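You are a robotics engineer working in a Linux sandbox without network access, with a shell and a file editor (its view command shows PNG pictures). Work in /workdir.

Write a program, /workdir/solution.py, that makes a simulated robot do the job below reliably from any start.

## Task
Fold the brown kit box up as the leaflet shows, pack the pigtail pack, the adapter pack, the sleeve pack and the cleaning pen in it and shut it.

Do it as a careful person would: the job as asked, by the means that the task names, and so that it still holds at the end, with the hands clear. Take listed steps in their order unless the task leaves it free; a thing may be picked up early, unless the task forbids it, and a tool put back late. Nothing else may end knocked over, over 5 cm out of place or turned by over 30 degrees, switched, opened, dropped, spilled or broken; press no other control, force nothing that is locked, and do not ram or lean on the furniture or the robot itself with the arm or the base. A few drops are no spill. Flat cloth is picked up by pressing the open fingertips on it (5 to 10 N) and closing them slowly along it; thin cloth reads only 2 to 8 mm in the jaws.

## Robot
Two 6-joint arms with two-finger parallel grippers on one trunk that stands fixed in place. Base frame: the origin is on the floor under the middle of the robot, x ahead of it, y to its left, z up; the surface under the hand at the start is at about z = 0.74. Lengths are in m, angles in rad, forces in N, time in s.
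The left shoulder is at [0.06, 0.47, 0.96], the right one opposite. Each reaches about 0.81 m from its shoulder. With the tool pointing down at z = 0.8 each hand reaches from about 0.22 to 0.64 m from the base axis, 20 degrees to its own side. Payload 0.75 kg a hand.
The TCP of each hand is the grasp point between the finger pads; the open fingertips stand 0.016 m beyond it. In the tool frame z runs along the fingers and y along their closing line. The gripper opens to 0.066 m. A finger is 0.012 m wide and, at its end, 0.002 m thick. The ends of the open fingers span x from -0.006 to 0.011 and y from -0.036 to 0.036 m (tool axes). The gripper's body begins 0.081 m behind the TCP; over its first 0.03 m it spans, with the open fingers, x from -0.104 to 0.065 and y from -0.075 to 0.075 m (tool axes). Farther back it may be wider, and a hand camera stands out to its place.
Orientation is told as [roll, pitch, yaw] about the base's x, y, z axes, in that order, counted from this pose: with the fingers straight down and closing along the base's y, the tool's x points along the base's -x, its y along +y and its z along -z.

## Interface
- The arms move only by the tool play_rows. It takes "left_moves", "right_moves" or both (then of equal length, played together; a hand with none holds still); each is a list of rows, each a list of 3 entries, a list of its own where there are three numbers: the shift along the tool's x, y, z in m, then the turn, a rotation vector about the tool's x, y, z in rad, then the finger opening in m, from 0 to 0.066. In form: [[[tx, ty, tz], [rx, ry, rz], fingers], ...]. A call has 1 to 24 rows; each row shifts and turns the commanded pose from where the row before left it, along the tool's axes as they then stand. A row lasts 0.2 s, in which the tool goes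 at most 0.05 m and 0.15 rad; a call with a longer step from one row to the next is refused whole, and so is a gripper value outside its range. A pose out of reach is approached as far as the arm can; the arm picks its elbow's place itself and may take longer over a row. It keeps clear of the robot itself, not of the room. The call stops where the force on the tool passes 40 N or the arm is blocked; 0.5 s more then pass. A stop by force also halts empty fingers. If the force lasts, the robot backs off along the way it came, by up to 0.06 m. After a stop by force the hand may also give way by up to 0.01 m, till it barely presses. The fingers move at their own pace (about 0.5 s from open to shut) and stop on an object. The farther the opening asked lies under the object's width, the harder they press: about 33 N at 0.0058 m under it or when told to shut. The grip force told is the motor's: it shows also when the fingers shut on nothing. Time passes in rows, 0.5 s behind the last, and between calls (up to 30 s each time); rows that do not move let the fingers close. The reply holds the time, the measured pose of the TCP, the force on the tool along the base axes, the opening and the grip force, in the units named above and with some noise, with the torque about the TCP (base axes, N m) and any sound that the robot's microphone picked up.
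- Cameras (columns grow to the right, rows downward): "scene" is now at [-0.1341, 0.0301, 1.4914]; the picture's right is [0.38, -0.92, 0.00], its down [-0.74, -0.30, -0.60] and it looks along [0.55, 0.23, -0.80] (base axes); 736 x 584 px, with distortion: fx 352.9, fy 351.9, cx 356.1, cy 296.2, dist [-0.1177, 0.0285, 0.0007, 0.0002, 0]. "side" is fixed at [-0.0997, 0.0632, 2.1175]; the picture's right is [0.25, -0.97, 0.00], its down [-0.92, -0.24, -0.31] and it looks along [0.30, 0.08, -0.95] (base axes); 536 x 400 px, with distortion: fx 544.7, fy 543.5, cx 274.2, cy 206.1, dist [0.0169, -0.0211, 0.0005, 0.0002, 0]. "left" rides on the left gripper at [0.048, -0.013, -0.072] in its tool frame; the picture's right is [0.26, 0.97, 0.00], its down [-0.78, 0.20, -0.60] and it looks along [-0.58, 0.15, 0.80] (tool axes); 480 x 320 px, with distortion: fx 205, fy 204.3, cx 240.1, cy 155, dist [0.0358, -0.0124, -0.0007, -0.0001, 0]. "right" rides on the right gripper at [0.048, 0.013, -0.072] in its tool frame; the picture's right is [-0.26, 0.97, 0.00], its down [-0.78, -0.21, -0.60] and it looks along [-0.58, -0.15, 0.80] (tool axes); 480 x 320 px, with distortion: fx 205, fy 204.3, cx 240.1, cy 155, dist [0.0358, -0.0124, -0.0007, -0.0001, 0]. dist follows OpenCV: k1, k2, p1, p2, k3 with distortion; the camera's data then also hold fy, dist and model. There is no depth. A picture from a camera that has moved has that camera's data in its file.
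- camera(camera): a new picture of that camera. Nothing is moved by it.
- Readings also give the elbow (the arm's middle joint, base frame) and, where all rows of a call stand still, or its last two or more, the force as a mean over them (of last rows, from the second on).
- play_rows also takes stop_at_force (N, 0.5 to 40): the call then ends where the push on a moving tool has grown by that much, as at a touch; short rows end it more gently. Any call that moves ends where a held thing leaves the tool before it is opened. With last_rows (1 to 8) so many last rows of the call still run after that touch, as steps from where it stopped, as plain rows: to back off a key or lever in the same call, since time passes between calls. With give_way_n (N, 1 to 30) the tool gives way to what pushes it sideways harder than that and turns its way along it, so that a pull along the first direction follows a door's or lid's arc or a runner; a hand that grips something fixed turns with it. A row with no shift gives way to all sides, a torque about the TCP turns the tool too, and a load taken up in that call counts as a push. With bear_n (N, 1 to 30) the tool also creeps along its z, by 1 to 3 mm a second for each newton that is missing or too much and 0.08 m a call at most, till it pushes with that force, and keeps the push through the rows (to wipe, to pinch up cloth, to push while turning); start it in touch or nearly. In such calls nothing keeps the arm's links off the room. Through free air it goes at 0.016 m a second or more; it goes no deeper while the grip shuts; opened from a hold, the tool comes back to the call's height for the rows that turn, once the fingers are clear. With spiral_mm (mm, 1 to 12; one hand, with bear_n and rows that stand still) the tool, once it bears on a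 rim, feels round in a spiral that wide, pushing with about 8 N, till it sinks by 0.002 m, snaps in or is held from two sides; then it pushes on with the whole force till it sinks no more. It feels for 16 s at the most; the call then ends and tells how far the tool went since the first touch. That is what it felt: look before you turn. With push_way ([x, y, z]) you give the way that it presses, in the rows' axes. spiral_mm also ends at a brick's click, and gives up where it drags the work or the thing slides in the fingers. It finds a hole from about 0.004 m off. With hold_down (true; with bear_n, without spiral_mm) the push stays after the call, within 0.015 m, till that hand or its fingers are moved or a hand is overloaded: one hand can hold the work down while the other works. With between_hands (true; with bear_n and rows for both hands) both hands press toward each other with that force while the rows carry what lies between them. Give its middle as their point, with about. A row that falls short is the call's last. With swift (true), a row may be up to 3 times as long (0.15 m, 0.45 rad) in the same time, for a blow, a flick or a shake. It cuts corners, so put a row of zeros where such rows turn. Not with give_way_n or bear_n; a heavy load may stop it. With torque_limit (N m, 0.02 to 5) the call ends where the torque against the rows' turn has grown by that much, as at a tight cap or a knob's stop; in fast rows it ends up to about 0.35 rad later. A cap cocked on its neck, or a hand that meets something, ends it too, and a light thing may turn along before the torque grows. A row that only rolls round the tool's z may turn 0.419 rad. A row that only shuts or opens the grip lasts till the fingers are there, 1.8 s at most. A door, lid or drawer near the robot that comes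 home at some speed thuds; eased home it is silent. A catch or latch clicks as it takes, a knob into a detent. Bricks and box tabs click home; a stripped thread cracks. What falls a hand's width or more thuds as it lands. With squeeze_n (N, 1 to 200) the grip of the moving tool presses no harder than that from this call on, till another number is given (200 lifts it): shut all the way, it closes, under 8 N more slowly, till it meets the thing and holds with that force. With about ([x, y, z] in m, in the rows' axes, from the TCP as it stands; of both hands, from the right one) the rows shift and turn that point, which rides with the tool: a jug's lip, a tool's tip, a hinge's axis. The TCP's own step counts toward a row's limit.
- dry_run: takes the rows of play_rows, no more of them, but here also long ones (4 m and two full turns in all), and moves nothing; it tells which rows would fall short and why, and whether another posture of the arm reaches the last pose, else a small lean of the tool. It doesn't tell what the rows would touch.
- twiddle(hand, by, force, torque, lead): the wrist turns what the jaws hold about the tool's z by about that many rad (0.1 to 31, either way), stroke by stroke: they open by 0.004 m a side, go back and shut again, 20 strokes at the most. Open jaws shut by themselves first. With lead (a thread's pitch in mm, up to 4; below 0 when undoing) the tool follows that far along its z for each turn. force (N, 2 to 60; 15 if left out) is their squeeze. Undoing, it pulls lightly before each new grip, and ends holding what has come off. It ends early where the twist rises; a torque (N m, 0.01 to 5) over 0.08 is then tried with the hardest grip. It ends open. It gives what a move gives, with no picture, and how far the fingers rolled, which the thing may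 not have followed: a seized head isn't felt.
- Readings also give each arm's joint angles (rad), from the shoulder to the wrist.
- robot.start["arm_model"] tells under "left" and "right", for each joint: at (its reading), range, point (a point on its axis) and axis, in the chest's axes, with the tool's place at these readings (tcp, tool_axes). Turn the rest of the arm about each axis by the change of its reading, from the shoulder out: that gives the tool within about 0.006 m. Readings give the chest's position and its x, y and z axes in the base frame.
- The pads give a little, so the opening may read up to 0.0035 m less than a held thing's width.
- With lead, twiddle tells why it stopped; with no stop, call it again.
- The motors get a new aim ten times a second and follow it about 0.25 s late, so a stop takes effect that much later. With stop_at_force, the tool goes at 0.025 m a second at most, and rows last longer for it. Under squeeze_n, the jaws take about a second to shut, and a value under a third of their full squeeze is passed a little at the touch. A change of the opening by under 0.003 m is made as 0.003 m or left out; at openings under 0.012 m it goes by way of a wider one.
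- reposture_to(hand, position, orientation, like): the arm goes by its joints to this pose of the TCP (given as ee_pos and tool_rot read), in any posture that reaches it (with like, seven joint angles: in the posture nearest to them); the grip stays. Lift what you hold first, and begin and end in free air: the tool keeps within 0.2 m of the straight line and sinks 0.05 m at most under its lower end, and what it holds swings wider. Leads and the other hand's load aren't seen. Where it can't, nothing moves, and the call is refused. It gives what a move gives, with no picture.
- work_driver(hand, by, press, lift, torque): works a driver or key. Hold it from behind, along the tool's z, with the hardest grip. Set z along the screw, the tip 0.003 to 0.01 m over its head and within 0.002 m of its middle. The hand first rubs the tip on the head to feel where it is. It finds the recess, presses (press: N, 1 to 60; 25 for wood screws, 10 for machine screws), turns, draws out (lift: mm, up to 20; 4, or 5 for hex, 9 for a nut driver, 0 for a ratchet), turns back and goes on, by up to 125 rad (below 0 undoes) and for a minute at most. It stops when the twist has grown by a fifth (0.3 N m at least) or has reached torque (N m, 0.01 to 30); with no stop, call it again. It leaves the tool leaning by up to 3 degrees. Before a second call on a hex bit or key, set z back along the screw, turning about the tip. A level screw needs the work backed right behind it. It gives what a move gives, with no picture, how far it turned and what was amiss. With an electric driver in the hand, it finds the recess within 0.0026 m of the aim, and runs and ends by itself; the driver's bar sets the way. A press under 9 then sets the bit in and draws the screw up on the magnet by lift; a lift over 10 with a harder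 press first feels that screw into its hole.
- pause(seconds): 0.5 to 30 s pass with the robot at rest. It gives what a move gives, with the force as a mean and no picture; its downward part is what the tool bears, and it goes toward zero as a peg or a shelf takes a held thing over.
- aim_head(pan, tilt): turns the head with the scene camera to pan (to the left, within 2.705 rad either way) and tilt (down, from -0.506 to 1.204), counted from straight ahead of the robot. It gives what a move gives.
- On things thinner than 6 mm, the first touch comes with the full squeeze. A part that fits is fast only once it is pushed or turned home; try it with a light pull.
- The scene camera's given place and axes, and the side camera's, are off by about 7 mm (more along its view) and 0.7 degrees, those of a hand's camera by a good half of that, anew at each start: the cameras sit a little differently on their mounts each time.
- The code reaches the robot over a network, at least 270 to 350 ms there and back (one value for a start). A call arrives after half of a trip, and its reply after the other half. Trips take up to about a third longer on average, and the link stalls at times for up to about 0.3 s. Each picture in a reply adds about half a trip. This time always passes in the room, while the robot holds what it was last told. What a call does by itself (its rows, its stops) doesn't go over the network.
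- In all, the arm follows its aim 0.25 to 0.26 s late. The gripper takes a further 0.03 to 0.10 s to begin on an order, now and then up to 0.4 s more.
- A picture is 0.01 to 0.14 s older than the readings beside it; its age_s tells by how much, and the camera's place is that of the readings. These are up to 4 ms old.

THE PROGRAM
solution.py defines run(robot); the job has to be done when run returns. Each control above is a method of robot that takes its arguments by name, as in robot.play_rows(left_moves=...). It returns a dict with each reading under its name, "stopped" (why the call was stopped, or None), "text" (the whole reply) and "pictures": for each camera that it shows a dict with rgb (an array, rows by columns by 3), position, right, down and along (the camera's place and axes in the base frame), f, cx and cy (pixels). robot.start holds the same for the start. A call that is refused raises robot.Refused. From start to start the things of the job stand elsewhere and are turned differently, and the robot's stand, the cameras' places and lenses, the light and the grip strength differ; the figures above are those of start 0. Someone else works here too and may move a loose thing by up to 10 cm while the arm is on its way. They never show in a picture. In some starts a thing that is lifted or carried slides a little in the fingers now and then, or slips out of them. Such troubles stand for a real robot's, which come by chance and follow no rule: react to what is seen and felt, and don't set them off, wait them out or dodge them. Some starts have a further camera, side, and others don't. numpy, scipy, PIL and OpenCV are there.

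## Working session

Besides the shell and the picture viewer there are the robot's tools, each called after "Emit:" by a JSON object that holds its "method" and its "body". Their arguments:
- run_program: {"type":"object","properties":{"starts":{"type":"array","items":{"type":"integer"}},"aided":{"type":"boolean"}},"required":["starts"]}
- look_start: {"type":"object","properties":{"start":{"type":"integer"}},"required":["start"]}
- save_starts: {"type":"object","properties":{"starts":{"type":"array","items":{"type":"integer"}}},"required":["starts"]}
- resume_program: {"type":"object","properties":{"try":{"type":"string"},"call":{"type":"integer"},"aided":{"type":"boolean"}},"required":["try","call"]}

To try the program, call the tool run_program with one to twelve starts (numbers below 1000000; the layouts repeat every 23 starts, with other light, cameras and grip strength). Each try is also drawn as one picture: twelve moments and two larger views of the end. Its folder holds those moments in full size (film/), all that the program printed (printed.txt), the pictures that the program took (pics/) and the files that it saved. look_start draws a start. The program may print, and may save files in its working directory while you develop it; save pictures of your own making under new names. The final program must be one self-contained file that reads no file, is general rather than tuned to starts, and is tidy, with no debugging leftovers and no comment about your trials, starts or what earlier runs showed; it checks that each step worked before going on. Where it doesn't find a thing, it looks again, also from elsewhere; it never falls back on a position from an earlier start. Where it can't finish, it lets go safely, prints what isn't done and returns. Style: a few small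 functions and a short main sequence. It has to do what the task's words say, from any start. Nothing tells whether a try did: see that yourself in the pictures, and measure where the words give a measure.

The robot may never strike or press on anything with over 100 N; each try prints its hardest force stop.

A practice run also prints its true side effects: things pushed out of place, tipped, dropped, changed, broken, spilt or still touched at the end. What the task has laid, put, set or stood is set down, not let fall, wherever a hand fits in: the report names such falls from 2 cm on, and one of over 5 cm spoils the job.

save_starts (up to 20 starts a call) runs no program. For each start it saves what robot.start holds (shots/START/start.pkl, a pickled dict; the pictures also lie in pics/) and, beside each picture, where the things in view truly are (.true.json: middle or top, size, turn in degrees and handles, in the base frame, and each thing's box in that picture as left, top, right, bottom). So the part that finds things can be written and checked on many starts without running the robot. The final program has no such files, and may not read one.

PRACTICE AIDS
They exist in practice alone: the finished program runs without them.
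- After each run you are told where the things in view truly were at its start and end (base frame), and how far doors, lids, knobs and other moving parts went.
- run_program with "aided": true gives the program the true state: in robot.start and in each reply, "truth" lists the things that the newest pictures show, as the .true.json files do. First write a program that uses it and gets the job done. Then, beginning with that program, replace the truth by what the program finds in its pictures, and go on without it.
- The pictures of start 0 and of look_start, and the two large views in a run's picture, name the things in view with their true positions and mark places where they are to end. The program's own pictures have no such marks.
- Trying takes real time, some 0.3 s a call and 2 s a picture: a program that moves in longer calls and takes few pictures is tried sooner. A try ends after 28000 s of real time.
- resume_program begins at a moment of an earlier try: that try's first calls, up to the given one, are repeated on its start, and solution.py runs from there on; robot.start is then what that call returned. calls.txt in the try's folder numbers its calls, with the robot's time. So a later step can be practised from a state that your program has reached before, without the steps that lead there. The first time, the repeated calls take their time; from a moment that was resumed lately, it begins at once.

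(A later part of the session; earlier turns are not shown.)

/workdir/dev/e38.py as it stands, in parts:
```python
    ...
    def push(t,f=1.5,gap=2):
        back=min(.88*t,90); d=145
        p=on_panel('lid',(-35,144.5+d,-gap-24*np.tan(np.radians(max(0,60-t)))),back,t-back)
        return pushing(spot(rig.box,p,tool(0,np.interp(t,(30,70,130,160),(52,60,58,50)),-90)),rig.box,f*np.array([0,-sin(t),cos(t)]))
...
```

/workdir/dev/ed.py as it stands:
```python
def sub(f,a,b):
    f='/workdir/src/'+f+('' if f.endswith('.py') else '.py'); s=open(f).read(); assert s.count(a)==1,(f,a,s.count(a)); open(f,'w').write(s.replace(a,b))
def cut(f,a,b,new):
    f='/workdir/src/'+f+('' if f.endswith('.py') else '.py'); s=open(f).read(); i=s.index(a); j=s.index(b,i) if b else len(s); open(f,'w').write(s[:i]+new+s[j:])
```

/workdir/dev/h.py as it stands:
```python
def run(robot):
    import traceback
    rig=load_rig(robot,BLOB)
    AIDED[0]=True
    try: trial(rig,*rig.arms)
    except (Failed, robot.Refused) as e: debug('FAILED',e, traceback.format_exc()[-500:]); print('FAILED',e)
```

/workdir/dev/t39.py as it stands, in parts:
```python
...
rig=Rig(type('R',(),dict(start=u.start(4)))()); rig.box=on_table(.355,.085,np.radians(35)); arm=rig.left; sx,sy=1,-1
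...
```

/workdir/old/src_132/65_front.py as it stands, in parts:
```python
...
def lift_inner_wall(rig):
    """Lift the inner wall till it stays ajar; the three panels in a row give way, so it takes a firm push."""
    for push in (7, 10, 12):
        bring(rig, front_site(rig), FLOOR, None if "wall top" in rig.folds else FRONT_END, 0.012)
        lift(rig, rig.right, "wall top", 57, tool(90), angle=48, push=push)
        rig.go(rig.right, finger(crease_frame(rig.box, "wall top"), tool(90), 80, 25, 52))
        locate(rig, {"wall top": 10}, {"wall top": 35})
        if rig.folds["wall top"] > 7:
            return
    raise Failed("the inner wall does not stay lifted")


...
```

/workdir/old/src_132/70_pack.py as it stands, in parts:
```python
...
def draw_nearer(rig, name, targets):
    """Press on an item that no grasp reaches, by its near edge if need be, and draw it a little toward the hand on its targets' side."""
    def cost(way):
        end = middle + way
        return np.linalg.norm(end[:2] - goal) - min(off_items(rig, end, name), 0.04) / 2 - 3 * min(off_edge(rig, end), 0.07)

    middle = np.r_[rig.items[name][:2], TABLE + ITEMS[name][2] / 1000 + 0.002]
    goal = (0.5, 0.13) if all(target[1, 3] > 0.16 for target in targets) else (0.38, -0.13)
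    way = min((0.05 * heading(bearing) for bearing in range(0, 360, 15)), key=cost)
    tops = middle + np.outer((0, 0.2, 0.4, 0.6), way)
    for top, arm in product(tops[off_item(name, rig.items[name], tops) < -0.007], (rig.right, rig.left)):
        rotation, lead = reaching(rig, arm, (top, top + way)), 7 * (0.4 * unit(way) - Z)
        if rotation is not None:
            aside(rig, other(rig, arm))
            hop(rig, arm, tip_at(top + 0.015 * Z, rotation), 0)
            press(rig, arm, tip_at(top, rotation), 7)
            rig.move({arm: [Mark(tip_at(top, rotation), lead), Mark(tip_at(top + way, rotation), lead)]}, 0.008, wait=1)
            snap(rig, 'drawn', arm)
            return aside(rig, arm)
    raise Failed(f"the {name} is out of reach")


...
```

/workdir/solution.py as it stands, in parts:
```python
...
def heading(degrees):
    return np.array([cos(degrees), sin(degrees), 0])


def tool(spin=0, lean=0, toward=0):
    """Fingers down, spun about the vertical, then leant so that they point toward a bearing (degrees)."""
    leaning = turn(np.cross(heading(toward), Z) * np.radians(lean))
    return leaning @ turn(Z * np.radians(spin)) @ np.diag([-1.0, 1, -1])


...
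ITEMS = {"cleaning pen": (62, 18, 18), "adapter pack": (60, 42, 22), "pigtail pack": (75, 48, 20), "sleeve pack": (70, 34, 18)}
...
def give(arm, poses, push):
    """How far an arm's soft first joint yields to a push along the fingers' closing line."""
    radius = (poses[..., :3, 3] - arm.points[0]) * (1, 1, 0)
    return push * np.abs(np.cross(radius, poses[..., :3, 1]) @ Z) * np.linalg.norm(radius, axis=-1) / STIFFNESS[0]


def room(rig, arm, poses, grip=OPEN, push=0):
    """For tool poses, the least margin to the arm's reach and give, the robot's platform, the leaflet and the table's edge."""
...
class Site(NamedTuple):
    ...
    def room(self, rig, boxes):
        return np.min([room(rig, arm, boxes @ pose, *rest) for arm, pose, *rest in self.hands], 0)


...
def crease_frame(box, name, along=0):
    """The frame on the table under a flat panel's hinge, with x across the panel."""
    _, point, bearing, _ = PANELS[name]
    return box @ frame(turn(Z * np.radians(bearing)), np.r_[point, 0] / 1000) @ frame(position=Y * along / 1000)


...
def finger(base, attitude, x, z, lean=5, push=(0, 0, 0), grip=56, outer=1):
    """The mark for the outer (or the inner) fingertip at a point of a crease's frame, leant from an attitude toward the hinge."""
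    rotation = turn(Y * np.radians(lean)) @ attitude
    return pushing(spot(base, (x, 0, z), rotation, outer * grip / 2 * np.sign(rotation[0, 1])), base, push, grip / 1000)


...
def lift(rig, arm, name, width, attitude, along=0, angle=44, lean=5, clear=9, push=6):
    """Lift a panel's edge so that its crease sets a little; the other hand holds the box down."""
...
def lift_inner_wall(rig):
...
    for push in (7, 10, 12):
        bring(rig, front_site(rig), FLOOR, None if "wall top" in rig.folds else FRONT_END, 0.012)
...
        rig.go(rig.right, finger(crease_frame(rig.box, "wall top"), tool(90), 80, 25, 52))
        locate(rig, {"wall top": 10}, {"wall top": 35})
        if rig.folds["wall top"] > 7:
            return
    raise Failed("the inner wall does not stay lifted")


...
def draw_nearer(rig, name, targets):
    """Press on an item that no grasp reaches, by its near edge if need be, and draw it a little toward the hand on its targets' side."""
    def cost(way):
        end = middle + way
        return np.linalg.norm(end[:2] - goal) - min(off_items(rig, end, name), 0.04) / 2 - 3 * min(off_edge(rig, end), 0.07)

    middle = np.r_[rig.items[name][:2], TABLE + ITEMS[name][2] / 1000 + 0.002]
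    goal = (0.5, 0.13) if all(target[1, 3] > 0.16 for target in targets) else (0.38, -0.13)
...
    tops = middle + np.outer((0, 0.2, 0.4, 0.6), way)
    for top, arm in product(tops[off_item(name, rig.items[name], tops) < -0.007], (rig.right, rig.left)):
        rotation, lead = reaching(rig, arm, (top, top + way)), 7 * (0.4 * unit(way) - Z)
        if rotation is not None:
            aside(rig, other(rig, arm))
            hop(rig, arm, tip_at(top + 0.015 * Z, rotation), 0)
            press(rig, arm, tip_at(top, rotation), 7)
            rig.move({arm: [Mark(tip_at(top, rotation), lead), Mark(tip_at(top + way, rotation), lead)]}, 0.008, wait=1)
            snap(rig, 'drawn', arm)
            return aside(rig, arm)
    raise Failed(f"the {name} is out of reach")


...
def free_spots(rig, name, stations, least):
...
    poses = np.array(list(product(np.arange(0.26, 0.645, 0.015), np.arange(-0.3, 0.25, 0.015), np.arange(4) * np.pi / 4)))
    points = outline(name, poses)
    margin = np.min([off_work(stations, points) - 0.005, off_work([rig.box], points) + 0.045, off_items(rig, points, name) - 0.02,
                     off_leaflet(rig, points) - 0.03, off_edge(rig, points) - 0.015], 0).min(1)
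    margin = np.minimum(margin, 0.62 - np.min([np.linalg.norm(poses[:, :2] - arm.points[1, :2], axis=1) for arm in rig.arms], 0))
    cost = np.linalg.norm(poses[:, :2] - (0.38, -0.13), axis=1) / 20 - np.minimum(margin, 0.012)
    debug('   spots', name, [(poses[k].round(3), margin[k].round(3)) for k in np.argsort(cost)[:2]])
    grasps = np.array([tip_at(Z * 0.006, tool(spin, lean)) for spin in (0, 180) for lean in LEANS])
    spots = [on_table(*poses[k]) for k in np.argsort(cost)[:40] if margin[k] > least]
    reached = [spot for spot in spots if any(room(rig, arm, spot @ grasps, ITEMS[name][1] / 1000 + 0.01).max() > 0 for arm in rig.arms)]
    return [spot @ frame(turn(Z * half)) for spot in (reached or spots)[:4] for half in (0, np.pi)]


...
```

Emit:
{"method": "resume_program", "body": {"try": "132_start441", "call": 397, "aided": true}}

```text
start 441: the program ran to its end; ended at 1136 s after 163 calls; force stops 1, the hardest at 40 N; side effects: kit box lid is still touched; picture: runs/138_start441/film.png
truly, at the start (base frame, m): brown kit box middle [0.272, 0.097, 0.741], turned 32.0 degrees; pigtail pack middle [0.601, 0.156, 0.75], turned 158.0 degrees; brown kit box inside top [0.271, 0.099, 0.743], turned 32.0 degrees; adapter pack middle [0.544, -0.006, 0.751], turned 178.0 degrees; sleeve pack middle [0.568, -0.161, 0.749], turned 116.0 degrees; cleaning pen middle [0.45, -0.175, 0.749], turned -73.0 degrees; brown kit box right side middle [0.372, 0.16, 0.741], turned to 0.0 degrees (shut 90.0, open 0.0); brown kit box right front ear middle [0.434, 0.06, 0.741], turned to -0.0 degrees (shut 90.0, open 0.0); brown kit box front wall middle [0.335, -0.003, 0.741], turned to -0.0 degrees (shut 90.0, open 0.0); brown kit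 box right back ear middle [0.309, 0.259, 0.741], turned to 0.0 degrees (shut 90.0, open 0.0); brown kit box back wall middle [0.209, 0.197, 0.741], turned to -0.0 degrees (shut 90.0, open 0.0); brown kit box inner wall middle [0.366, -0.053, 0.741], turned to -0.0 degrees (shut 90.0, open 0.0); brown kit box wall top middle [0.35, -0.028, 0.741], turned to -0.0 degrees (shut 90.0, open 0.0); brown kit box left front ear middle [0.234, -0.065, 0.741], turned to -0.0 degrees (shut 90.0, open 0.0); brown kit box left side middle [0.172, 0.034, 0.741], turned to 0.0 degrees (shut 90.0, open 0.0); leaflet middle [0.424, 0.419, 0.873], turned -36.0 degrees
truly, at the end (base frame, m): brown kit box middle [0.342, 0.034, 0.742], turned 25.0 degrees; pigtail pack middle [0.601, 0.156, 0.75], turned 158.0 degrees; brown kit box inside top [0.341, 0.035, 0.743], turned 25.0 degrees; adapter pack middle [0.518, 0.11, 0.751], turned 177.0 degrees; sleeve pack middle [0.59, -0.168, 0.749], turned 2.0 degrees; cleaning pen middle [0.536, -0.263, 0.749], turned -136.0 degrees; brown kit box lid middle [0.243, 0.243, 0.741], turned to 0.0 degrees (shut 90.0, open 0.0); brown kit box right lid wing middle [0.339, 0.292, 0.742], turned to 0.2 degrees (shut 90.0, open 0.0); brown kit box back wall middle [0.291, 0.141, 0.741], turned to -0.0 degrees (shut 90.0, open 0.0); brown kit box right back ear middle [0.36, 0.141, 0.768], turned to 88.2 degrees (shut 90.0, open 0.0); brown kit box lid flap middle [0.196, 0.341, 0.742], turned to 0.6 degrees (shut 90.0, open 0.0); brown kit box left back ear middle [0.247, 0.089, 0.768], turned to 85.5 degrees (shut 90.0, open 0.0); brown kit box left lid wing middle [0.144, 0.2, 0.742], turned to 0.2 degrees (shut 90.0, open 0.0); brown kit box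 right side middle [0.425, 0.073, 0.768], turned to 89.3 degrees (shut 90.0, open 0.0); leaflet middle [0.425, 0.42, 0.873], turned -36.0 degrees; brown kit box left side middle [0.259, -0.006, 0.768], turned to 89.3 degrees (shut 90.0, open 0.0)
truly, parts that move: brown kit box right side turns from 90 (shut) to 0 (open) degrees: 0 at the start, 0 to 89.3 on the way, 89.3 at the end; brown kit box right front ear turns from 90 (shut) to 0 (open) degrees: -0 at the start, -0 to 119.9 on the way, 89.6 at the end; brown kit box front wall turns from 90 (shut) to 0 (open) degrees: -0 at the start, -0 to 98.5 on the way, 89.5 at the end; brown kit box right back ear turns from 90 (shut) to 0 (open) degrees: 0 at the start, 0 to 89.1 on the way, 88.2 at the end; brown kit box back wall turns from 90 (shut) to 0 (open) degrees: -0 at the start, -1.8 to 0.9 on the way, -0 at the end; brown kit box inner wall turns from 90 (shut) to 0 (open) degrees: -0 at the start, -0 to 119.3 on the way, 88.3 at the end; brown kit box wall top turns from 90 (shut) to 0 (open) degrees: -0 at the start, -0 to 91 on the way, 91 at the end; brown kit box left front ear turns from 90 (shut) to 0 (open) degrees: -0 at the start, -0 to 119.7 on the way, 89.6 at the end
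Could not lock the front wall: the right hand was stopped: stopped in row 3 (right hand): the held thing left the tool; the commanded pose is now the measured one.
True
```

```bash
cd /workdir; d=$(ls -td runs/*/ | head -1); echo $d; grep -v "^station\|lag\|  pressed" $d/log.txt | cut -c1-170; cat /tmp/f[123].txt | grep "^layout\|FAILED"
```

```text
runs/138_start441/
 864 under gf 0.2 [0.370 -0.013 23] FW=-0 IW=30 WT=6 RFe=65 LFe=63 Rs=70 Ls=72 RBe=89 LBe=86 [13  2  3] [-22   2  47] F [ 2  7 -4] w55.5 
 868 root gf 2.1 [0.371 -0.010 22] FW=-0 IW=58 WT=70 RFe=68 LFe=68 [-16  -3  22] [-50  -4  67] F [ 9 10 -5] w56.1 
 875 creased [0.371 -0.010 22] FW=-0 WT=36 IW=32 LFe=64 [  17 -120    3] F [ 3 -8 27] w0.0 
located [ 0.37  -0.005] 22.4 {'wall top': 65} [(152, 3524), (126, 3523), (168, 3562)] [0.371 -0.010 22] FW=-0 WT=36 IW=32
located [ 0.372 -0.004] 22.8 {'front wall': -10} [(167, 3559), (111, 3279), (135, 3554)] [0.371 -0.010 22] FW=-0 WT=36 IW=32
located [ 0.371 -0.004] 22.8 {} [(167, 3562)] [0.371 -0.010 22] FW=-0 WT=36 IW=32
located [ 0.373 -0.005] 23.0 {} [(183, 3516)] [0.371 -0.011 22] FW=-0 WT=36 IW=32
located [ 0.371 -0.003] 22.9 {'front wall': -4} [(210, 3488), (151, 3112), (209, 3492), (176, 3462)] [0.370 -0.009 22] FW=0 WT=36 IW=32
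located [ 0.371 -0.003] 22.9 {} [(207, 3495)] [0.370 -0.009 22] FW=0 WT=36 IW=32
   STOP 911.2 stopped in row 19 (left hand): the force on the tool passed its limit at 40 N (the readings are from after the stop); the commanded pose is now the measured
 915 seated gf 2.1 shift -10.0 [0.370 -0.010 22] FW=37 WT=36 IW=31 [ 24 -15  -1] [-24 -18  27] F [ 3  8 -5] w56.1 
 919 lifted gf 3.3 [0.370 -0.012 21] IW=27 WT=31 FW=70 LFe=80 Rs=64 RFe=80 Ls=64 [ 16 -12  32] [-33 -14  60] F [  4   0 -12] w56.4 
   STOP 921.4 stopped in row 3 (right hand): the held thing left the tool; the commanded pose is now the measured one
FAILED lock the front wall the right hand was stopped: stopped in row 3 (right hand): the held thing left the tool; the commanded pose is now the measured one ar, outside
    ~~~~^^^^^^^^^^^^^^^^^^^^^^^^^^^^^^^^^^^^^^^^^^^^^^^^^^^^^^^^^^^^^^^^^^^^^^^^^^^^^^^^^^^^^^
  File "solution.py", line 1075, in work
    raise Failed(f"the {arm.name} hand was stopped: {rig.reply['stopped'] or 'out of reach'}")
<run_path>.Failed: the right hand was stopped: stopped in row 3 (right hand): the held thing left the tool; the commanded pose is now the measured one

located [ 0.375 -0.005] 23.2 {'front wall': 24} [(161, 3957), (158, 3716), (156, 3941), (220, 4004)] [0.370 -0.012 21] LFe=64 IW=27 WT=30
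located [ 0.375 -0.005] 23.2 {} [(224, 4006)] [0.370 -0.012 21] IW=27 WT=30
located [ 0.374 -0.005] 23.0 {} [(194, 3457)] [0.370 -0.012 21] FW=34 RFe=66 WT=30 IW=27
located [ 0.372 -0.003] 23.0 {'front wall': 25} [(143, 3395), (145, 3400), (218, 3456), (218, 3456)] [0.368 -0.009 21] FW=33 WT=30 IW=27
located [ 0.372 -0.003] 23.1 {'front wall': 24} [(142, 3399), (215, 3456), (138, 3161), (215, 3456)] [0.368 -0.009 21] WT=30 IW=27 FW=33
 969 raised [0.367 -0.009 21] WT=26 IW=25 FW=96 LFe=112 RFe=112 [-21 -87  43] [-21 -69  72] F [ 1 -5 -5] w34.4 
 972 pinned gf 6.6 [0.367 -0.009 21] WT=32 FW=98 IW=21 LFe=118 RFe=118 Rs=67 Ls=68 [-17 -85  46] [-17 -77  58] F [-1  0 16] w14.9 
 987 side [0.364 -0.007 23] WT=43 Ls=87 FW=90 IW=21 LFe=90 RFe=111 [-14 -90  45] [-13 -82  57] F [-1 -2 14] w14.6 
1001 side [0.369 -0.002 22] WT=49 Rs=85 FW=88 IW=26 RFe=90 [-14 -90  44] [-14 -82  56] F [ 0 -1 14] w14.6 
1013 64 [0.376 -0.004 18] WT=62 FW=89 IW=95 [20  0 43] [-21   0  25] F [-17  -2  11] w45.0 
   squeezed -2 0.0164 31.7
1022 eased gf 4.1 [0.369 -0.006 21] WT=66 FW=90 IW=114 Rs=88 [ 42 -99  31] [ 42 -82  24] F [ 2 -2  8] w17.7 
1025 pressed [0.370 -0.005 20] WT=71 FW=90 IW=109 [-20 -89  37] [-20 -78  52] F [-4 -4 27] w18.6 
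1031 lower [0.371 -0.009 21] WT=63 FW=90 IW=110 [  43 -104   30] [ 44 -82  21] F [ 1 -3  8] w23.2 
   squeezed -2 0.017 28.1
1037 eased gf 5.5 [0.369 -0.006 20] WT=61 IW=118 FW=90 [ 42 -98  32] [ 42 -83  25] F [  3 -14  -1] w17.0 
1042 pressed [0.369 -0.004 20] WT=76 FW=90 IW=104 [-20 -87  35] [-20 -76  52] F [-2 -4 31] w19.5 
   STOP 1045.5 stopped in row 6 (left hand): the held thing left the tool; the commanded pose is now the measured one
1051 lower [0.374 -0.013 20] WT=62 FW=90 IW=108 [  42 -108   32] [ 43 -85  22] F [ 0 -3  7] w24.5 
   squeezed -2 0.0174 30.6
1057 eased gf 5.7 [0.373 -0.011 20] WT=63 IW=117 FW=90 [ 42 -99  31] [ 43 -82  24] F [ 1 -4  6] w17.7 
1062 pressed [0.373 -0.011 20] WT=77 FW=90 IW=103 [-21 -88  35] [-21 -77  51] F [-9 -4 31] w19.5 
1067 lower [0.373 -0.011 20] WT=78 IW=101 FW=90 [  42 -102   23] [ 43 -80  13] F [-1  2  2] w24.2 
   squeezed -2 0.0195 29.5
1073 eased gf 11.1 [0.371 -0.005 20] WT=77 FW=90 IW=104 [  39 -101   15] [ 40 -80   7] F [0 1 6] w22.3 
1078 pressed [0.371 -0.005 20] WT=78 FW=90 IW=102 [-19 -86  34] [-19 -75  51] F [-6 -1 33] w19.8 
1098 rolled [0.374 -0.005 20] WT=91 [ 23 370 320] [ 57 395 319] F [ 3 -2  0] w42.5 
located [0.374 0.   ] 21.0 {'front wall': 92} [(390, 3571), (261, 3367), (266, 3320)] [0.374 -0.005 20] WT=91
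located [0.374 0.001] 20.8 {} [(367, 3575)] [0.374 -0.005 20] WT=91
located [0.374 0.001] 21.0 {} [(334, 3392)] [0.374 -0.005 20]
located [0.342 0.039] 26.4 {} [(244, 2947)] [0.342 0.033 25]
located [0.342 0.039] 26.4 {} [(248, 2945)] [0.342 0.033 25]
1134 slid [0.342 0.034 25] [ 55 189   4] F [-3  2 14] w0.0 
located [0.342 0.038] 26.5 {'front wall': 93} [(276, 2875), (142, 2656), (146, 2610)] [0.342 0.034 25]
layout 0 about 957 s pigR sleR cleR adaR cleR pigR sleR (25 s)
layout 1 about 911 s cleR adaR sleR cleR pigR (22 s)
layout 2 about 914 s sleR cleR sleR adaR pigR (24 s)
layout 3 about 890 s cleR sleR adaR pigR (20 s)
layout 4 about 1043 s cleR sleR pigL adaR sleR cleR (26 s)
layout 5 about 890 s cleR pigR adaR sleR (18 s)
layout 6 about 961 s adaR sleR draw-pig pigR cleR sleL adaR (22 s)
layout 7 about 904 s cleR sleR pigR cleR adaR (14 s)
layout 8 about 914 s adaR adaR cleR pigR sleR (20 s)
layout 9 about 908 s adaR draw-cle cleR pigR sleR (19 s)
layout 10 about 948 s cleR draw-ada draw-ada adaR pigR cleR sleR (22 s)
layout 11 about 882 s adaR cleR pigR sleR (21 s)
layout 12 about 928 s pigR pigR adaR cleR sleR (23 s)
layout 13 about 964 s draw-pig draw-pig pigR cleR pigR sleR adaR cleR (29 s)
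layout 14 about 888 s pigR sleR adaR cleR (20 s)
layout 15 about 954 s cleR sleR draw-pig pigR sleR adaR cleR (18 s)
layout 16 about 913 s draw-cle cleR pigR adaR sleR (20 s)
layout 17 about 917 s cleR adaR cleR sleR pigR (22 s)
layout 18 about 933 s adaR sleR sleR pigR cleR adaR (26 s)
layout 19 about 893 s adaR cleR pigR sleR (21 s)
layout 20 about 933 s adaR cleR sleR cleR adaR pigR (24 s)
layout 21 about 921 s pigR adaR cleR sleR (19 s)
layout 22 about 972 s draw-pig pigR sleR adaR adaR pigR sleR cleR (27 s)
```

```bash
cd /workdir/dev; python3 - <<'E'
from ed import *
sub('70_pack','if any(room(rig, arm, spot @ grasps).max() > 0 for arm in rig.arms)]','if any(room(rig, arm, spot @ grasps, ITEMS[name][1] / 1000 + 0.01).max() > 0 for arm in rig.arms)]')
sub('70_pack','for spot in reached[:4] for half','for spot in (reached or spots)[:4] for half')
sub('70_pack','way = min((0.05 * heading(bearing) for bearing in range(0, 360, 15)), key=cost)','way = min((length * heading(bearing) for length in (0.05, 0.015) for bearing in range(0, 360, 15)), key=cost)')
sub('70_pack','"""Some poses on the table for an item that a hand reaches and that are out of the way by at least some margin."""','"""Some poses on the table for an item that are out of the way by at least some margin, if possible where a hand has room."""')
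sub('65_front','''"""Lift the inner wall till it stays ajar; the three panels in a row give way, so it takes a firm push."""''','''"""Lift the inner wall till it stays ajar. The three panels in a row give way, so it takes a firm push, but less where the arm is soft."""''')
sub('65_front','''        lift(rig, rig.right, "wall top", 57, tool(90), angle=48, push=push)
''','''        soft = give(rig.right, finger(crease_frame(rig.box, "wall top"), tool(90), 38, 42).pose, 7) / 0.031
        lift(rig, rig.right, "wall top", 57, tool(90), angle=48, push=push / max(1, soft) ** 2)
''')
E
cd ..; ./mk.py >/dev/null; (python3 dev/fake.py 4 6 9 10 > /tmp/f1.txt &  python3 dev/fake.py 13 15 16 22 > /tmp/f2.txt; wait); cat /tmp/f[12].txt | grep "^layout\|FAILED\|Error"; ./mk.py final; python3 dev/lint.py; wc solution.py; rm -rf old/src_139; cp -r src old/src_139; cp solution.py old/solution_139.py
```

```text
layout 4 about 1140 s cleR draw-ada draw-ada draw-ada sleR draw-ada draw-ada draw-ada pigL adaL sleR cleR (28 s)
layout 6 about 961 s adaR sleR draw-pig pigR cleR sleL adaR (18 s)
layout 9 about 908 s adaR draw-cle cleR pigR sleR (14 s)
layout 10 about 948 s cleR draw-ada draw-ada adaR pigR cleR sleR (15 s)
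layout 13 about 964 s draw-pig draw-pig pigR cleR pigR sleR adaR cleR (21 s)
layout 15 about 954 s cleR sleR draw-pig pigR sleR adaR cleR (22 s)
layout 16 about 913 s draw-cle cleR pigR adaR sleR (16 s)
layout 22 about 972 s draw-pig pigR sleR adaR adaR pigR sleR cleR (19 s)
long calibrate 39
long swing_lid 29
unused def run
undefined set()
 1881 12426 92388 solution.py
```

Emit:
{"method": "run_program", "body": {"starts": [487,232,233,235,237,238,239,240,241,243,244,245]}}

```text
start 487: the program ran to its end; ended at 2098 s after 1001 calls; force stops 2, the hardest at 40 N; side effects: none; picture: runs/139_start487/film.png
truly, at the start (base frame, m): brown kit box middle [0.272, 0.097, 0.741], turned 32.0 degrees; pigtail pack middle [0.601, 0.156, 0.75], turned 158.0 degrees; brown kit box inside top [0.271, 0.099, 0.743], turned 32.0 degrees; adapter pack middle [0.544, -0.007, 0.751], turned 178.0 degrees; sleeve pack middle [0.568, -0.162, 0.749], turned 116.0 degrees; cleaning pen middle [0.45, -0.175, 0.749], turned -73.0 degrees; brown kit box inner wall middle [0.366, -0.053, 0.741], turned to -0.0 degrees (shut 90.0, open 0.0); brown kit box wall top middle [0.35, -0.028, 0.741], turned to -0.0 degrees (shut 90.0, open 0.0); brown kit box front wall middle [0.335, -0.003, 0.741], turned to -0.0 degrees (shut 90.0, open 0.0); brown kit box left front ear middle [0.234, -0.065, 0.741], turned to -0.0 degrees (shut 90.0, open 0.0); brown kit box right side middle [0.372, 0.16, 0.741], turned to 0.0 degrees (shut 90.0, open 0.0); brown kit box right back ear middle [0.309, 0.259, 0.741], turned to 0.0 degrees (shut 90.0, open 0.0); brown kit box right front ear middle [0.434, 0.06, 0.741], turned to -0.0 degrees (shut 90.0, open 0.0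); brown kit box back wall middle [0.209, 0.197, 0.741], turned to -0.0 degrees (shut 90.0, open 0.0); brown kit box left side middle [0.172, 0.034, 0.741], turned to 0.0 degrees (shut 90.0, open 0.0); leaflet middle [0.424, 0.419, 0.873], turned -36.0 degrees
truly, at the end (base frame, m): brown kit box middle [0.438, -0.072, 0.741], turned 19.0 degrees; pigtail pack middle [0.418, -0.125, 0.753], turned 113.0 degrees; brown kit box inside top [0.437, -0.071, 0.743], turned 19.0 degrees; adapter pack middle [0.389, -0.064, 0.754], turned -67.0 degrees; sleeve pack middle [0.494, -0.086, 0.752], turned 109.0 degrees; cleaning pen middle [0.442, -0.049, 0.752], turned -72.0 degrees; brown kit box lid flap middle [0.374, 0.113, 0.925], turned to 53.5 degrees (shut 90.0, open 0.0); leaflet middle [0.441, 0.434, 0.873], turned -37.0 degrees; brown kit box lid middle [0.38, 0.094, 0.826], turned to 64.8 degrees (shut 90.0, open 0.0); brown kit box left front ear middle [0.408, -0.176, 0.768], turned to 89.6 degrees (shut 90.0, open 0.0); brown kit box left lid wing middle [0.306, 0.05, 0.836], turned to 94.4 degrees (shut 90.0, open 0.0); brown kit box right lid wing middle [0.467, 0.105, 0.836], turned to 94.0 degrees (shut 90.0, open 0.0); brown kit box wall top middle [0.467, -0.156, 0.794], turned to 94.5 degrees (shut 90.0, open 0.0); brown kit box left side middle [0.351, -0.102, 0.768], turned to 89.7 degrees (shut 90.0, open 0.0); brown kit box front wall middle [0.468, -0.159, 0.768], turned to 89.5 degrees (shut 90.0, open 0.0); brown kit box inner wall middle [0.465, -0.152, 0.768], turned to 84.7 degrees (shut 90.0, open 0.0)
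truly, parts that move: brown kit box inner wall turns from 90 (shut) to 0 (open) degrees: -0 at the start, -1.1 to 106.3 on the way, 84.7 at the end; brown kit box wall top turns from 90 (shut) to 0 (open) degrees: -0 at the start, -0.2 to 115.3 on the way, 94.5 at the end; brown kit box front wall turns from 90 (shut) to 0 (open) degrees: -0 at the start, -0.6 to 96.5 on the way, 89.5 at the end; brown kit box left front ear turns from 90 (shut) to 0 (open) degrees: -0 at the start, -7.3 to 124 on the way, 89.6 at the end; brown kit box right side turns from 90 (shut) to 0 (open) degrees: 0 at the start, 0 to 135.2 on the way, 89.7 at the end; brown kit box right back ear turns from 90 (shut) to 0 (open) degrees: 0 at the start, -1.3 to 170.8 on the way, 90.1 at the end; brown kit box right front ear turns from 90 (shut) to 0 (open) degrees: -0 at the start, -1.3 to 125.1 on the way, 89.6 at the end; brown kit box back wall turns from 90 (shut) to 0 (open) degrees: -0 at the start, -3.3 to 4 on the way, 3.8 at the end
Could not shut the box: the lid has not come over the tray.
Could not shut the box: the lid has not come over the tray.
Could not shut the box: the lid has not come over the tray.
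Could not shut the box: the lid has not come over the tray.
Could not shut the box: the lid has not come over the tray.
Could not shut the box: the lid has not come over the tray.
Not done: shut the box, check the front wall

start 232: the program ran to its end; ended at 1405 s after 689 calls; force stops 0; side effects: none; picture: runs/139_start232/film.png
truly, at the start (base frame, m): brown kit box middle [0.36, 0.152, 0.741], turned 7.0 degrees; pigtail pack middle [0.523, -0.174, 0.75], turned -86.0 degrees; brown kit box inside top [0.36, 0.154, 0.743], turned 7.0 degrees; adapter pack middle [0.446, -0.165, 0.751], turned 168.0 degrees; sleeve pack middle [0.365, -0.141, 0.749], turned -91.0 degrees; cleaning pen middle [0.285, -0.123, 0.749], turned 79.0 degrees; brown kit box front wall middle [0.375, 0.035, 0.741], turned to -0.0 degrees (shut 90.0, open 0.0); brown kit box left side middle [0.243, 0.137, 0.741], turned to 0.0 degrees (shut 90.0, open 0.0); brown kit box inner wall middle [0.383, -0.024, 0.741], turned to -0.0 degrees (shut 90.0, open 0.0); brown kit box wall top middle [0.379, 0.005, 0.741], turned to -0.0 degrees (shut 90.0, open 0.0); brown kit box left front ear middle [0.258, 0.02, 0.741], turned to -0.0 degrees (shut 90.0, open 0.0); brown kit box right side middle [0.477, 0.168, 0.741], turned to 0.0 degrees (shut 90.0, open 0.0); brown kit box right front ear middle [0.492, 0.051, 0.741], turned to -0.0 degrees (shut 90.0, open 0.0); brown kit box back wall middle [0.344, 0.27, 0.741], turned to -0.0 degrees (shut 90.0, open 0.0); brown kit box left back ear middle [0.228, 0.253, 0.741], turned to 0.0 degrees (shut 90.0, open 0.0); brown kit box right back ear middle [0.462, 0.284, 0.741], turned to 0.0 degrees (shut 90.0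, open 0.0)
truly, at the end (base frame, m): brown kit box middle [0.379, -0.1, 0.741], turned -2.0 degrees; pigtail pack middle [0.344, -0.122, 0.753], turned -92.0 degrees; brown kit box inside top [0.379, -0.098, 0.743], turned -2.0 degrees; adapter pack middle [0.347, -0.053, 0.754], turned 87.0 degrees; sleeve pack middle [0.423, -0.132, 0.752], turned -92.0 degrees; cleaning pen middle [0.39, -0.057, 0.752], turned 87.0 degrees; brown kit box wall top middle [0.376, -0.189, 0.794], turned to 92.2 degrees (shut 90.0, open 0.0); brown kit box left front ear middle [0.314, -0.187, 0.768], turned to 89.6 degrees (shut 90.0, open 0.0); brown kit box front wall middle [0.376, -0.192, 0.768], turned to 89.5 degrees (shut 90.0, open 0.0); brown kit box inner wall middle [0.376, -0.185, 0.768], turned to 87.0 degrees (shut 90.0, open 0.0); brown kit box lid flap middle [0.377, -0.18, 0.766], turned to 85.5 degrees (shut 90.0, open 0.0); brown kit box right front ear middle [0.439, -0.19, 0.768], turned to 89.6 degrees (shut 90.0, open 0.0); brown kit box left side middle [0.287, -0.098, 0.768], turned to 89.6 degrees (shut 90.0, open 0.0); brown kit box left lid wing middle [0.293, -0.093, 0.771], turned to 93.8 degrees (shut 90.0, open 0.0); brown kit box lid middle [0.379, -0.093, 0.791], turned to 94.3 degrees (shut 90.0, open 0.0)
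truly, parts that move: brown kit box front wall turns from 90 (shut) to 0 (open) degrees: -0 at the start, -0.1 to 92.3 on the way, 89.5 at the end; brown kit box left side turns from 90 (shut) to 0 (open) degrees: 0 at the start, 0 to 137.9 on the way, 89.6 at the end; brown kit box inner wall turns from 90 (shut) to 0 (open) degrees: -0 at the start, -2.2 to 105.5 on the way, 87 at the end; brown kit box wall top turns from 90 (shut) to 0 (open) degrees: -0 at the start, -0.3 to 115.3 on the way, 92.2 at the end; brown kit box left front ear turns from 90 (shut) to 0 (open) degrees: -0 at the start, -5.6 to 118.8 on the way, 89.6 at the end; brown kit box right side turns from 90 (shut) to 0 (open) degrees: 0 at the start, 0 to 135 on the way, 89.6 at the end; brown kit box right front ear turns from 90 (shut) to 0 (open) degrees: -0 at the start, -1.4 to 123.5 on the way, 89.6 at the end; brown kit box back wall turns from 90 (shut) to 0 (open) degrees: -0 at the start, -2.1 to 90.4 on the way, 87.8 at the end
The box is folded, packed and shut.

start 233: the program ran to its end; ended at 1448 s after 707 calls; force stops 2, the hardest at 40 N; side effects: none; picture: runs/139_start233/film.png
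truly, at the start (base frame, m): brown kit box middle [0.367, 0.067, 0.741], turned 31.0 degrees; pigtail pack middle [0.535, -0.273, 0.75], turned 49.0 degrees; brown kit box inside top [0.366, 0.069, 0.743], turned 31.0 degrees; adapter pack middle [0.379, -0.199, 0.751], turned 112.0 degrees; sleeve pack middle [0.635, -0.193, 0.749], turned -166.0 degrees; cleaning pen middle [0.477, -0.171, 0.749], turned -129.0 degrees; brown kit box left side middle [0.266, 0.007, 0.741], turned to 0.0 degrees (shut 90.0, open 0.0); brown kit box front wall middle [0.428, -0.034, 0.741], turned to -0.0 degrees (shut 90.0, open 0.0); brown kit box back wall middle [0.307, 0.169, 0.741], turned to -0.0 degrees (shut 90.0, open 0.0); brown kit box right side middle [0.469, 0.128, 0.741], turned to -0.0 degrees (shut 90.0, open 0.0); brown kit box left front ear middle [0.326, -0.094, 0.741], turned to -0.0 degrees (shut 90.0, open 0.0); brown kit box left back ear middle [0.206, 0.108, 0.741], turned to 0.0 degrees (shut 90.0, open 0.0); brown kit box wall top middle [0.443, -0.06, 0.741], turned to -0.0 degrees (shut 90.0, open 0.0); brown kit box inner wall middle [0.458, -0.085, 0.741], turned to -0.0 degrees (shut 90.0, open 0.0); brown kit box right front ear middle [0.529, 0.027, 0.741], turned to -0.0 degrees (shut 90.0, open 0.0); brown kit box right back ear middle [0.408, 0.229, 0.741], turned to 0.0 degrees (shut 90.0, open 0.0)
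truly, at the end (base frame, m): brown kit box middle [0.37, -0.095, 0.741], turned -1.0 degrees; pigtail pack middle [0.333, -0.118, 0.753], turned 88.0 degrees; brown kit box inside top [0.37, -0.093, 0.743], turned -1.0 degrees; adapter pack middle [0.338, -0.041, 0.754], turned 87.0 degrees; sleeve pack middle [0.412, -0.126, 0.752], turned -93.0 degrees; cleaning pen middle [0.38, -0.071, 0.752], turned -93.0 degrees; brown kit box wall top middle [0.368, -0.184, 0.795], turned to 87.9 degrees (shut 90.0, open 0.0); brown kit box left front ear middle [0.305, -0.182, 0.768], turned to 89.6 degrees (shut 90.0, open 0.0); brown kit box front wall middle [0.367, -0.187, 0.768], turned to 89.5 degrees (shut 90.0, open 0.0); brown kit box inner wall middle [0.368, -0.18, 0.769], turned to 91.3 degrees (shut 90.0, open 0.0); brown kit box lid flap middle [0.368, -0.175, 0.77], turned to 86.7 degrees (shut 90.0, open 0.0); brown kit box right front ear middle [0.43, -0.185, 0.768], turned to 89.6 degrees (shut 90.0, open 0.0); brown kit box left lid wing middle [0.284, -0.089, 0.772], turned to 93.3 degrees (shut 90.0, open 0.0); brown kit box left side middle [0.278, -0.093, 0.768], turned to 89.4 degrees (shut 90.0, open 0.0); brown kit box lid middle [0.37, -0.088, 0.793], turned to 93.1 degrees (shut 90.0, open 0.0)
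truly, parts that move: brown kit box left side turns from 90 (shut) to 0 (open) degrees: 0 at the start, 0 to 137.7 on the way, 89.4 at the end; brown kit box front wall turns from 90 (shut) to 0 (open) degrees: -0 at the start, -0.1 to 90.5 on the way, 89.5 at the end; brown kit box back wall turns from 90 (shut) to 0 (open) degrees: -0 at the start, -2.4 to 90.4 on the way, 87.7 at the end; brown kit box right side turns from 90 (shut) to 0 (open) degrees: -0 at the start, -0 to 135.1 on the way, 89.4 at the end; brown kit box left front ear turns from 90 (shut) to 0 (open) degrees: -0 at the start, -5.3 to 117.4 on the way, 89.6 at the end; brown kit box left back ear turns from 90 (shut) to 0 (open) degrees: 0 at the start, -5.3 to 166 on the way, 89.6 at the end; brown kit box wall top turns from 90 (shut) to 0 (open) degrees: -0 at the start, -0.1 to 110.6 on the way, 87.9 at the end; brown kit box inner wall turns from 90 (shut) to 0 (open) degrees: -0 at the start, -0 to 107.7 on the way, 91.3 at the end
The box is folded, packed and shut.

start 235: the program ran to its end; ended at 1079 s after 530 calls; force stops 0; side effects: none; picture: runs/139_start235/film.png
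truly, at the start (base frame, m): brown kit box middle [0.323, 0.05, 0.741], turned -24.0 degrees; pigtail pack middle [0.492, -0.23, 0.75], turned -60.0 degrees; brown kit box inside top [0.323, 0.051, 0.743], turned -24.0 degrees; adapter pack middle [0.23, -0.307, 0.751], turned -36.0 degrees; sleeve pack middle [0.379, -0.344, 0.749], turned 175.0 degrees; cleaning pen middle [0.367, -0.213, 0.749], turned 2.0 degrees; brown kit box front wall middle [0.274, -0.058, 0.741], turned to -0.0 degrees (shut 90.0, open 0.0); brown kit box wall top middle [0.262, -0.086, 0.741], turned to -0.0 degrees (shut 90.0, open 0.0); brown kit box inner wall middle [0.25, -0.112, 0.741], turned to -0.0 degrees (shut 90.0, open 0.0); brown kit box right front ear middle [0.382, -0.106, 0.741], turned to -0.0 degrees (shut 90.0, open 0.0); brown kit box left side middle [0.215, 0.098, 0.741], turned to 0.0 degrees (shut 90.0, open 0.0); brown kit box right side middle [0.43, 0.001, 0.741], turned to 0.0 degrees (shut 90.0, open 0.0); brown kit box back wall middle [0.371, 0.157, 0.741], turned to -0.0 degrees (shut 90.0, open 0.0); brown kit box left back ear middle [0.263, 0.205, 0.741], turned to 0.0 degrees (shut 90.0, open 0.0); brown kit box right back ear middle [0.479, 0.108, 0.741], turned to 0.0 degrees (shut 90.0, open 0.0); brown kit box lid middle [0.418, 0.261, 0.741], turned to 0.0 degrees (shut 90.0, open 0.0)
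truly, at the end (base frame, m): brown kit box middle [0.365, 0.195, 0.742], turned -12.0 degrees; pigtail pack middle [0.492, -0.23, 0.75], turned -60.0 degrees; brown kit box inside top [0.365, 0.197, 0.743], turned -12.0 degrees; adapter pack middle [0.23, -0.307, 0.751], turned -36.0 degrees; sleeve pack middle [0.379, -0.344, 0.749], turned 175.0 degrees; cleaning pen middle [0.367, -0.213, 0.749], turned 2.0 degrees; brown kit box left back ear middle [0.313, 0.298, 0.776], turned to 86.8 degrees (shut 90.0, open 0.0); brown kit box left side middle [0.267, 0.216, 0.767], turned to 72.4 degrees (shut 90.0, open 0.0); brown kit box left lid wing middle [0.308, 0.447, 0.742], turned to 0.1 degrees (shut 90.0, open 0.0); brown kit box back wall middle [0.389, 0.311, 0.742], turned to -0.1 degrees (shut 90.0, open 0.0); brown kit box right back ear middle [0.454, 0.267, 0.777], turned to 89.9 degrees (shut 90.0, open 0.0); brown kit box lid middle [0.413, 0.422, 0.741], turned to 0.1 degrees (shut 90.0, open 0.0); brown kit box left front ear middle [0.269, 0.109, 0.774], turned to 56.7 degrees (shut 90.0, open 0.0); brown kit box lid flap middle [0.435, 0.528, 0.742], turned to 0.1 degrees (shut 90.0, open 0.0); brown kit box right side middle [0.463, 0.174, 0.767], turned to 70.0 degrees (shut 90.0, open 0.0); brown kit box right lid wing middle [0.519, 0.403, 0.742], turned to 0.1 degrees (shut 90.0, open 0.0)
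truly, parts that move: brown kit box front wall turns from 90 (shut) to 0 (open) degrees: -0 at the start, -0.1 to 27.4 on the way, 4.8 at the end; brown kit box wall top turns from 90 (shut) to 0 (open) degrees: -0 at the start, -1 to 14.3 on the way, 1.3 at the end; brown kit box inner wall turns from 90 (shut) to 0 (open) degrees: -0 at the start, -0.4 to 52.5 on the way, 24.1 at the end; brown kit box right front ear turns from 90 (shut) to 0 (open) degrees: -0 at the start, -0.9 to 121.8 on the way, 63.9 at the end; brown kit box left side turns from 90 (shut) to 0 (open) degrees: 0 at the start, 0 to 139.5 on the way, 72.4 at the end; brown kit box right side turns from 90 (shut) to 0 (open) degrees: 0 at the start, 0 to 134.7 on the way, 70 at the end; brown kit box back wall turns from 90 (shut) to 0 (open) degrees: -0 at the start, -0.5 to 0.2 on the way, -0.1 at the end; brown kit box left back ear turns from 90 (shut) to 0 (open) degrees: 0 at the start, -8.7 to 167.6 on the way, 86.8 at the end
Could not crease the wall top: the wall top is not creased.
Could not crease the wall top: the wall top is not creased.
Could not crease the wall top: the wall top is not creased.
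Could not crease the wall top: the wall top is not creased.
Could not crease the wall top: the wall top is not creased.
Could not crease the wall top: the wall top is not creased.
Not done: crease the wall top, lock the front wall, pack the items, fold the flap, fold the far wing, fold the near wing, raise the lid, shut the box, check the front wall

start 237: the program ran to its end; ended at 1505 s after 727 calls; force stops 3, the hardest at 40 N; side effects: none; picture: runs/139_start237/film.png
truly, at the start (base frame, m): brown kit box middle [0.398, 0.134, 0.741], turned 4.0 degrees; pigtail pack middle [0.546, -0.128, 0.75], turned 83.0 degrees; brown kit box inside top [0.398, 0.136, 0.743], turned 4.0 degrees; adapter pack middle [0.391, -0.226, 0.751], turned 18.0 degrees; sleeve pack middle [0.463, -0.126, 0.749], turned 102.0 degrees; cleaning pen middle [0.318, -0.105, 0.749], turned -67.0 degrees; brown kit box left side middle [0.28, 0.125, 0.741], turned to 0.0 degrees (shut 90.0, open 0.0); brown kit box left front ear middle [0.289, 0.008, 0.741], turned to -0.0 degrees (shut 90.0, open 0.0); brown kit box front wall middle [0.407, 0.016, 0.741], turned to -0.0 degrees (shut 90.0, open 0.0); brown kit box wall top middle [0.409, -0.013, 0.741], turned to -0.0 degrees (shut 90.0, open 0.0); brown kit box inner wall middle [0.411, -0.043, 0.741], turned to -0.0 degrees (shut 90.0, open 0.0); brown kit box left back ear middle [0.271, 0.242, 0.741], turned to 0.0 degrees (shut 90.0, open 0.0); brown kit box back wall middle [0.389, 0.252, 0.741], turned to -0.0 degrees (shut 90.0, open 0.0); brown kit box right side middle [0.515, 0.143, 0.741], turned to 0.0 degrees (shut 90.0, open 0.0); brown kit box right front ear middle [0.524, 0.026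, 0.741], turned to -0.0 degrees (shut 90.0, open 0.0); brown kit box right back ear middle [0.506, 0.261, 0.741], turned to 0.0 degrees (shut 90.0, open 0.0)
truly, at the end (base frame, m): brown kit box middle [0.367, -0.101, 0.741], turned -1.0 degrees; pigtail pack middle [0.329, -0.13, 0.753], turned 90.0 degrees; brown kit box inside top [0.367, -0.1, 0.743], turned -1.0 degrees; adapter pack middle [0.333, -0.058, 0.754], turned 89.0 degrees; sleeve pack middle [0.408, -0.136, 0.752], turned 87.0 degrees; cleaning pen middle [0.376, -0.061, 0.752], turned 89.0 degrees; brown kit box wall top middle [0.365, -0.19, 0.795], turned to 86.5 degrees (shut 90.0, open 0.0); brown kit box left front ear middle [0.302, -0.188, 0.768], turned to 89.6 degrees (shut 90.0, open 0.0); brown kit box front wall middle [0.365, -0.193, 0.768], turned to 89.5 degrees (shut 90.0, open 0.0); brown kit box lid flap middle [0.365, -0.182, 0.773], turned to 87.6 degrees (shut 90.0, open 0.0); brown kit box inner wall middle [0.365, -0.186, 0.769], turned to 92.7 degrees (shut 90.0, open 0.0); brown kit box right front ear middle [0.427, -0.191, 0.768], turned to 89.6 degrees (shut 90.0, open 0.0); brown kit box left lid wing middle [0.281, -0.096, 0.774], turned to 93.8 degrees (shut 90.0, open 0.0); brown kit box lid middle [0.367, -0.094, 0.795], turned to 92.1 degrees (shut 90.0, open 0.0); brown kit box left side middle [0.275, -0.099, 0.768], turned to 89.3 degrees (shut 90.0, open 0.0)
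truly, parts that move: brown kit box left side turns from 90 (shut) to 0 (open) degrees: 0 at the start, 0 to 140 on the way, 89.3 at the end; brown kit box left front ear turns from 90 (shut) to 0 (open) degrees: -0 at the start, -9.7 to 114.6 on the way, 89.6 at the end; brown kit box front wall turns from 90 (shut) to 0 (open) degrees: -0 at the start, -0 to 93.3 on the way, 89.5 at the end; brown kit box wall top turns from 90 (shut) to 0 (open) degrees: -0 at the start, -0.4 to 95.7 on the way, 86.5 at the end; brown kit box inner wall turns from 90 (shut) to 0 (open) degrees: -0 at the start, -0.4 to 108.7 on the way, 92.7 at the end; brown kit box left back ear turns from 90 (shut) to 0 (open) degrees: 0 at the start, -9.7 to 166.3 on the way, 89.5 at the end; brown kit box back wall turns from 90 (shut) to 0 (open) degrees: -0 at the start, -0.6 to 90.5 on the way, 87.6 at the end; brown kit box right side turns from 90 (shut) to 0 (open) degrees: 0 at the start, 0 to 134.8 on the way, 89.3 at the end
The box is folded, packed and shut.

start 238: the program ran to its end; ended at 1463 s after 704 calls; force stops 3, the hardest at 40 N; side effects: none; picture: runs/139_start238/film.png
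truly, at the start (base frame, m): brown kit box middle [0.283, 0.143, 0.741], turned 4.0 degrees; pigtail pack middle [0.247, -0.232, 0.75], turned 170.0 degrees; brown kit box inside top [0.283, 0.144, 0.743], turned 4.0 degrees; adapter pack middle [0.311, -0.126, 0.751], turned -109.0 degrees; sleeve pack middle [0.509, -0.272, 0.749], turned -128.0 degrees; cleaning pen middle [0.441, -0.178, 0.749], turned -49.0 degrees; brown kit box front wall middle [0.291, 0.025, 0.741], turned to -0.0 degrees (shut 90.0, open 0.0); brown kit box wall top middle [0.293, -0.005, 0.741], turned to -0.0 degrees (shut 90.0, open 0.0); brown kit box inner wall middle [0.295, -0.035, 0.741], turned to -0.0 degrees (shut 90.0, open 0.0); brown kit box left front ear middle [0.173, 0.017, 0.741], turned to -0.0 degrees (shut 90.0, open 0.0); brown kit box right front ear middle [0.409, 0.033, 0.741], turned to -0.0 degrees (shut 90.0, open 0.0); brown kit box left side middle [0.165, 0.135, 0.741], turned to -0.0 degrees (shut 90.0, open 0.0); brown kit box right side middle [0.401, 0.151, 0.741], turned to 0.0 degrees (shut 90.0, open 0.0); brown kit box back wall middle [0.275, 0.261, 0.741], turned to -0.0 degrees (shut 90.0, open 0.0); brown kit box left back ear middle [0.157, 0.252, 0.741], turned to 0.0 degrees (shut 90.0, open 0.0); brown kit box right back ear middle [0.393, 0.268, 0.741], turned to 0.0 degrees (shut 90.0, open 0.0)
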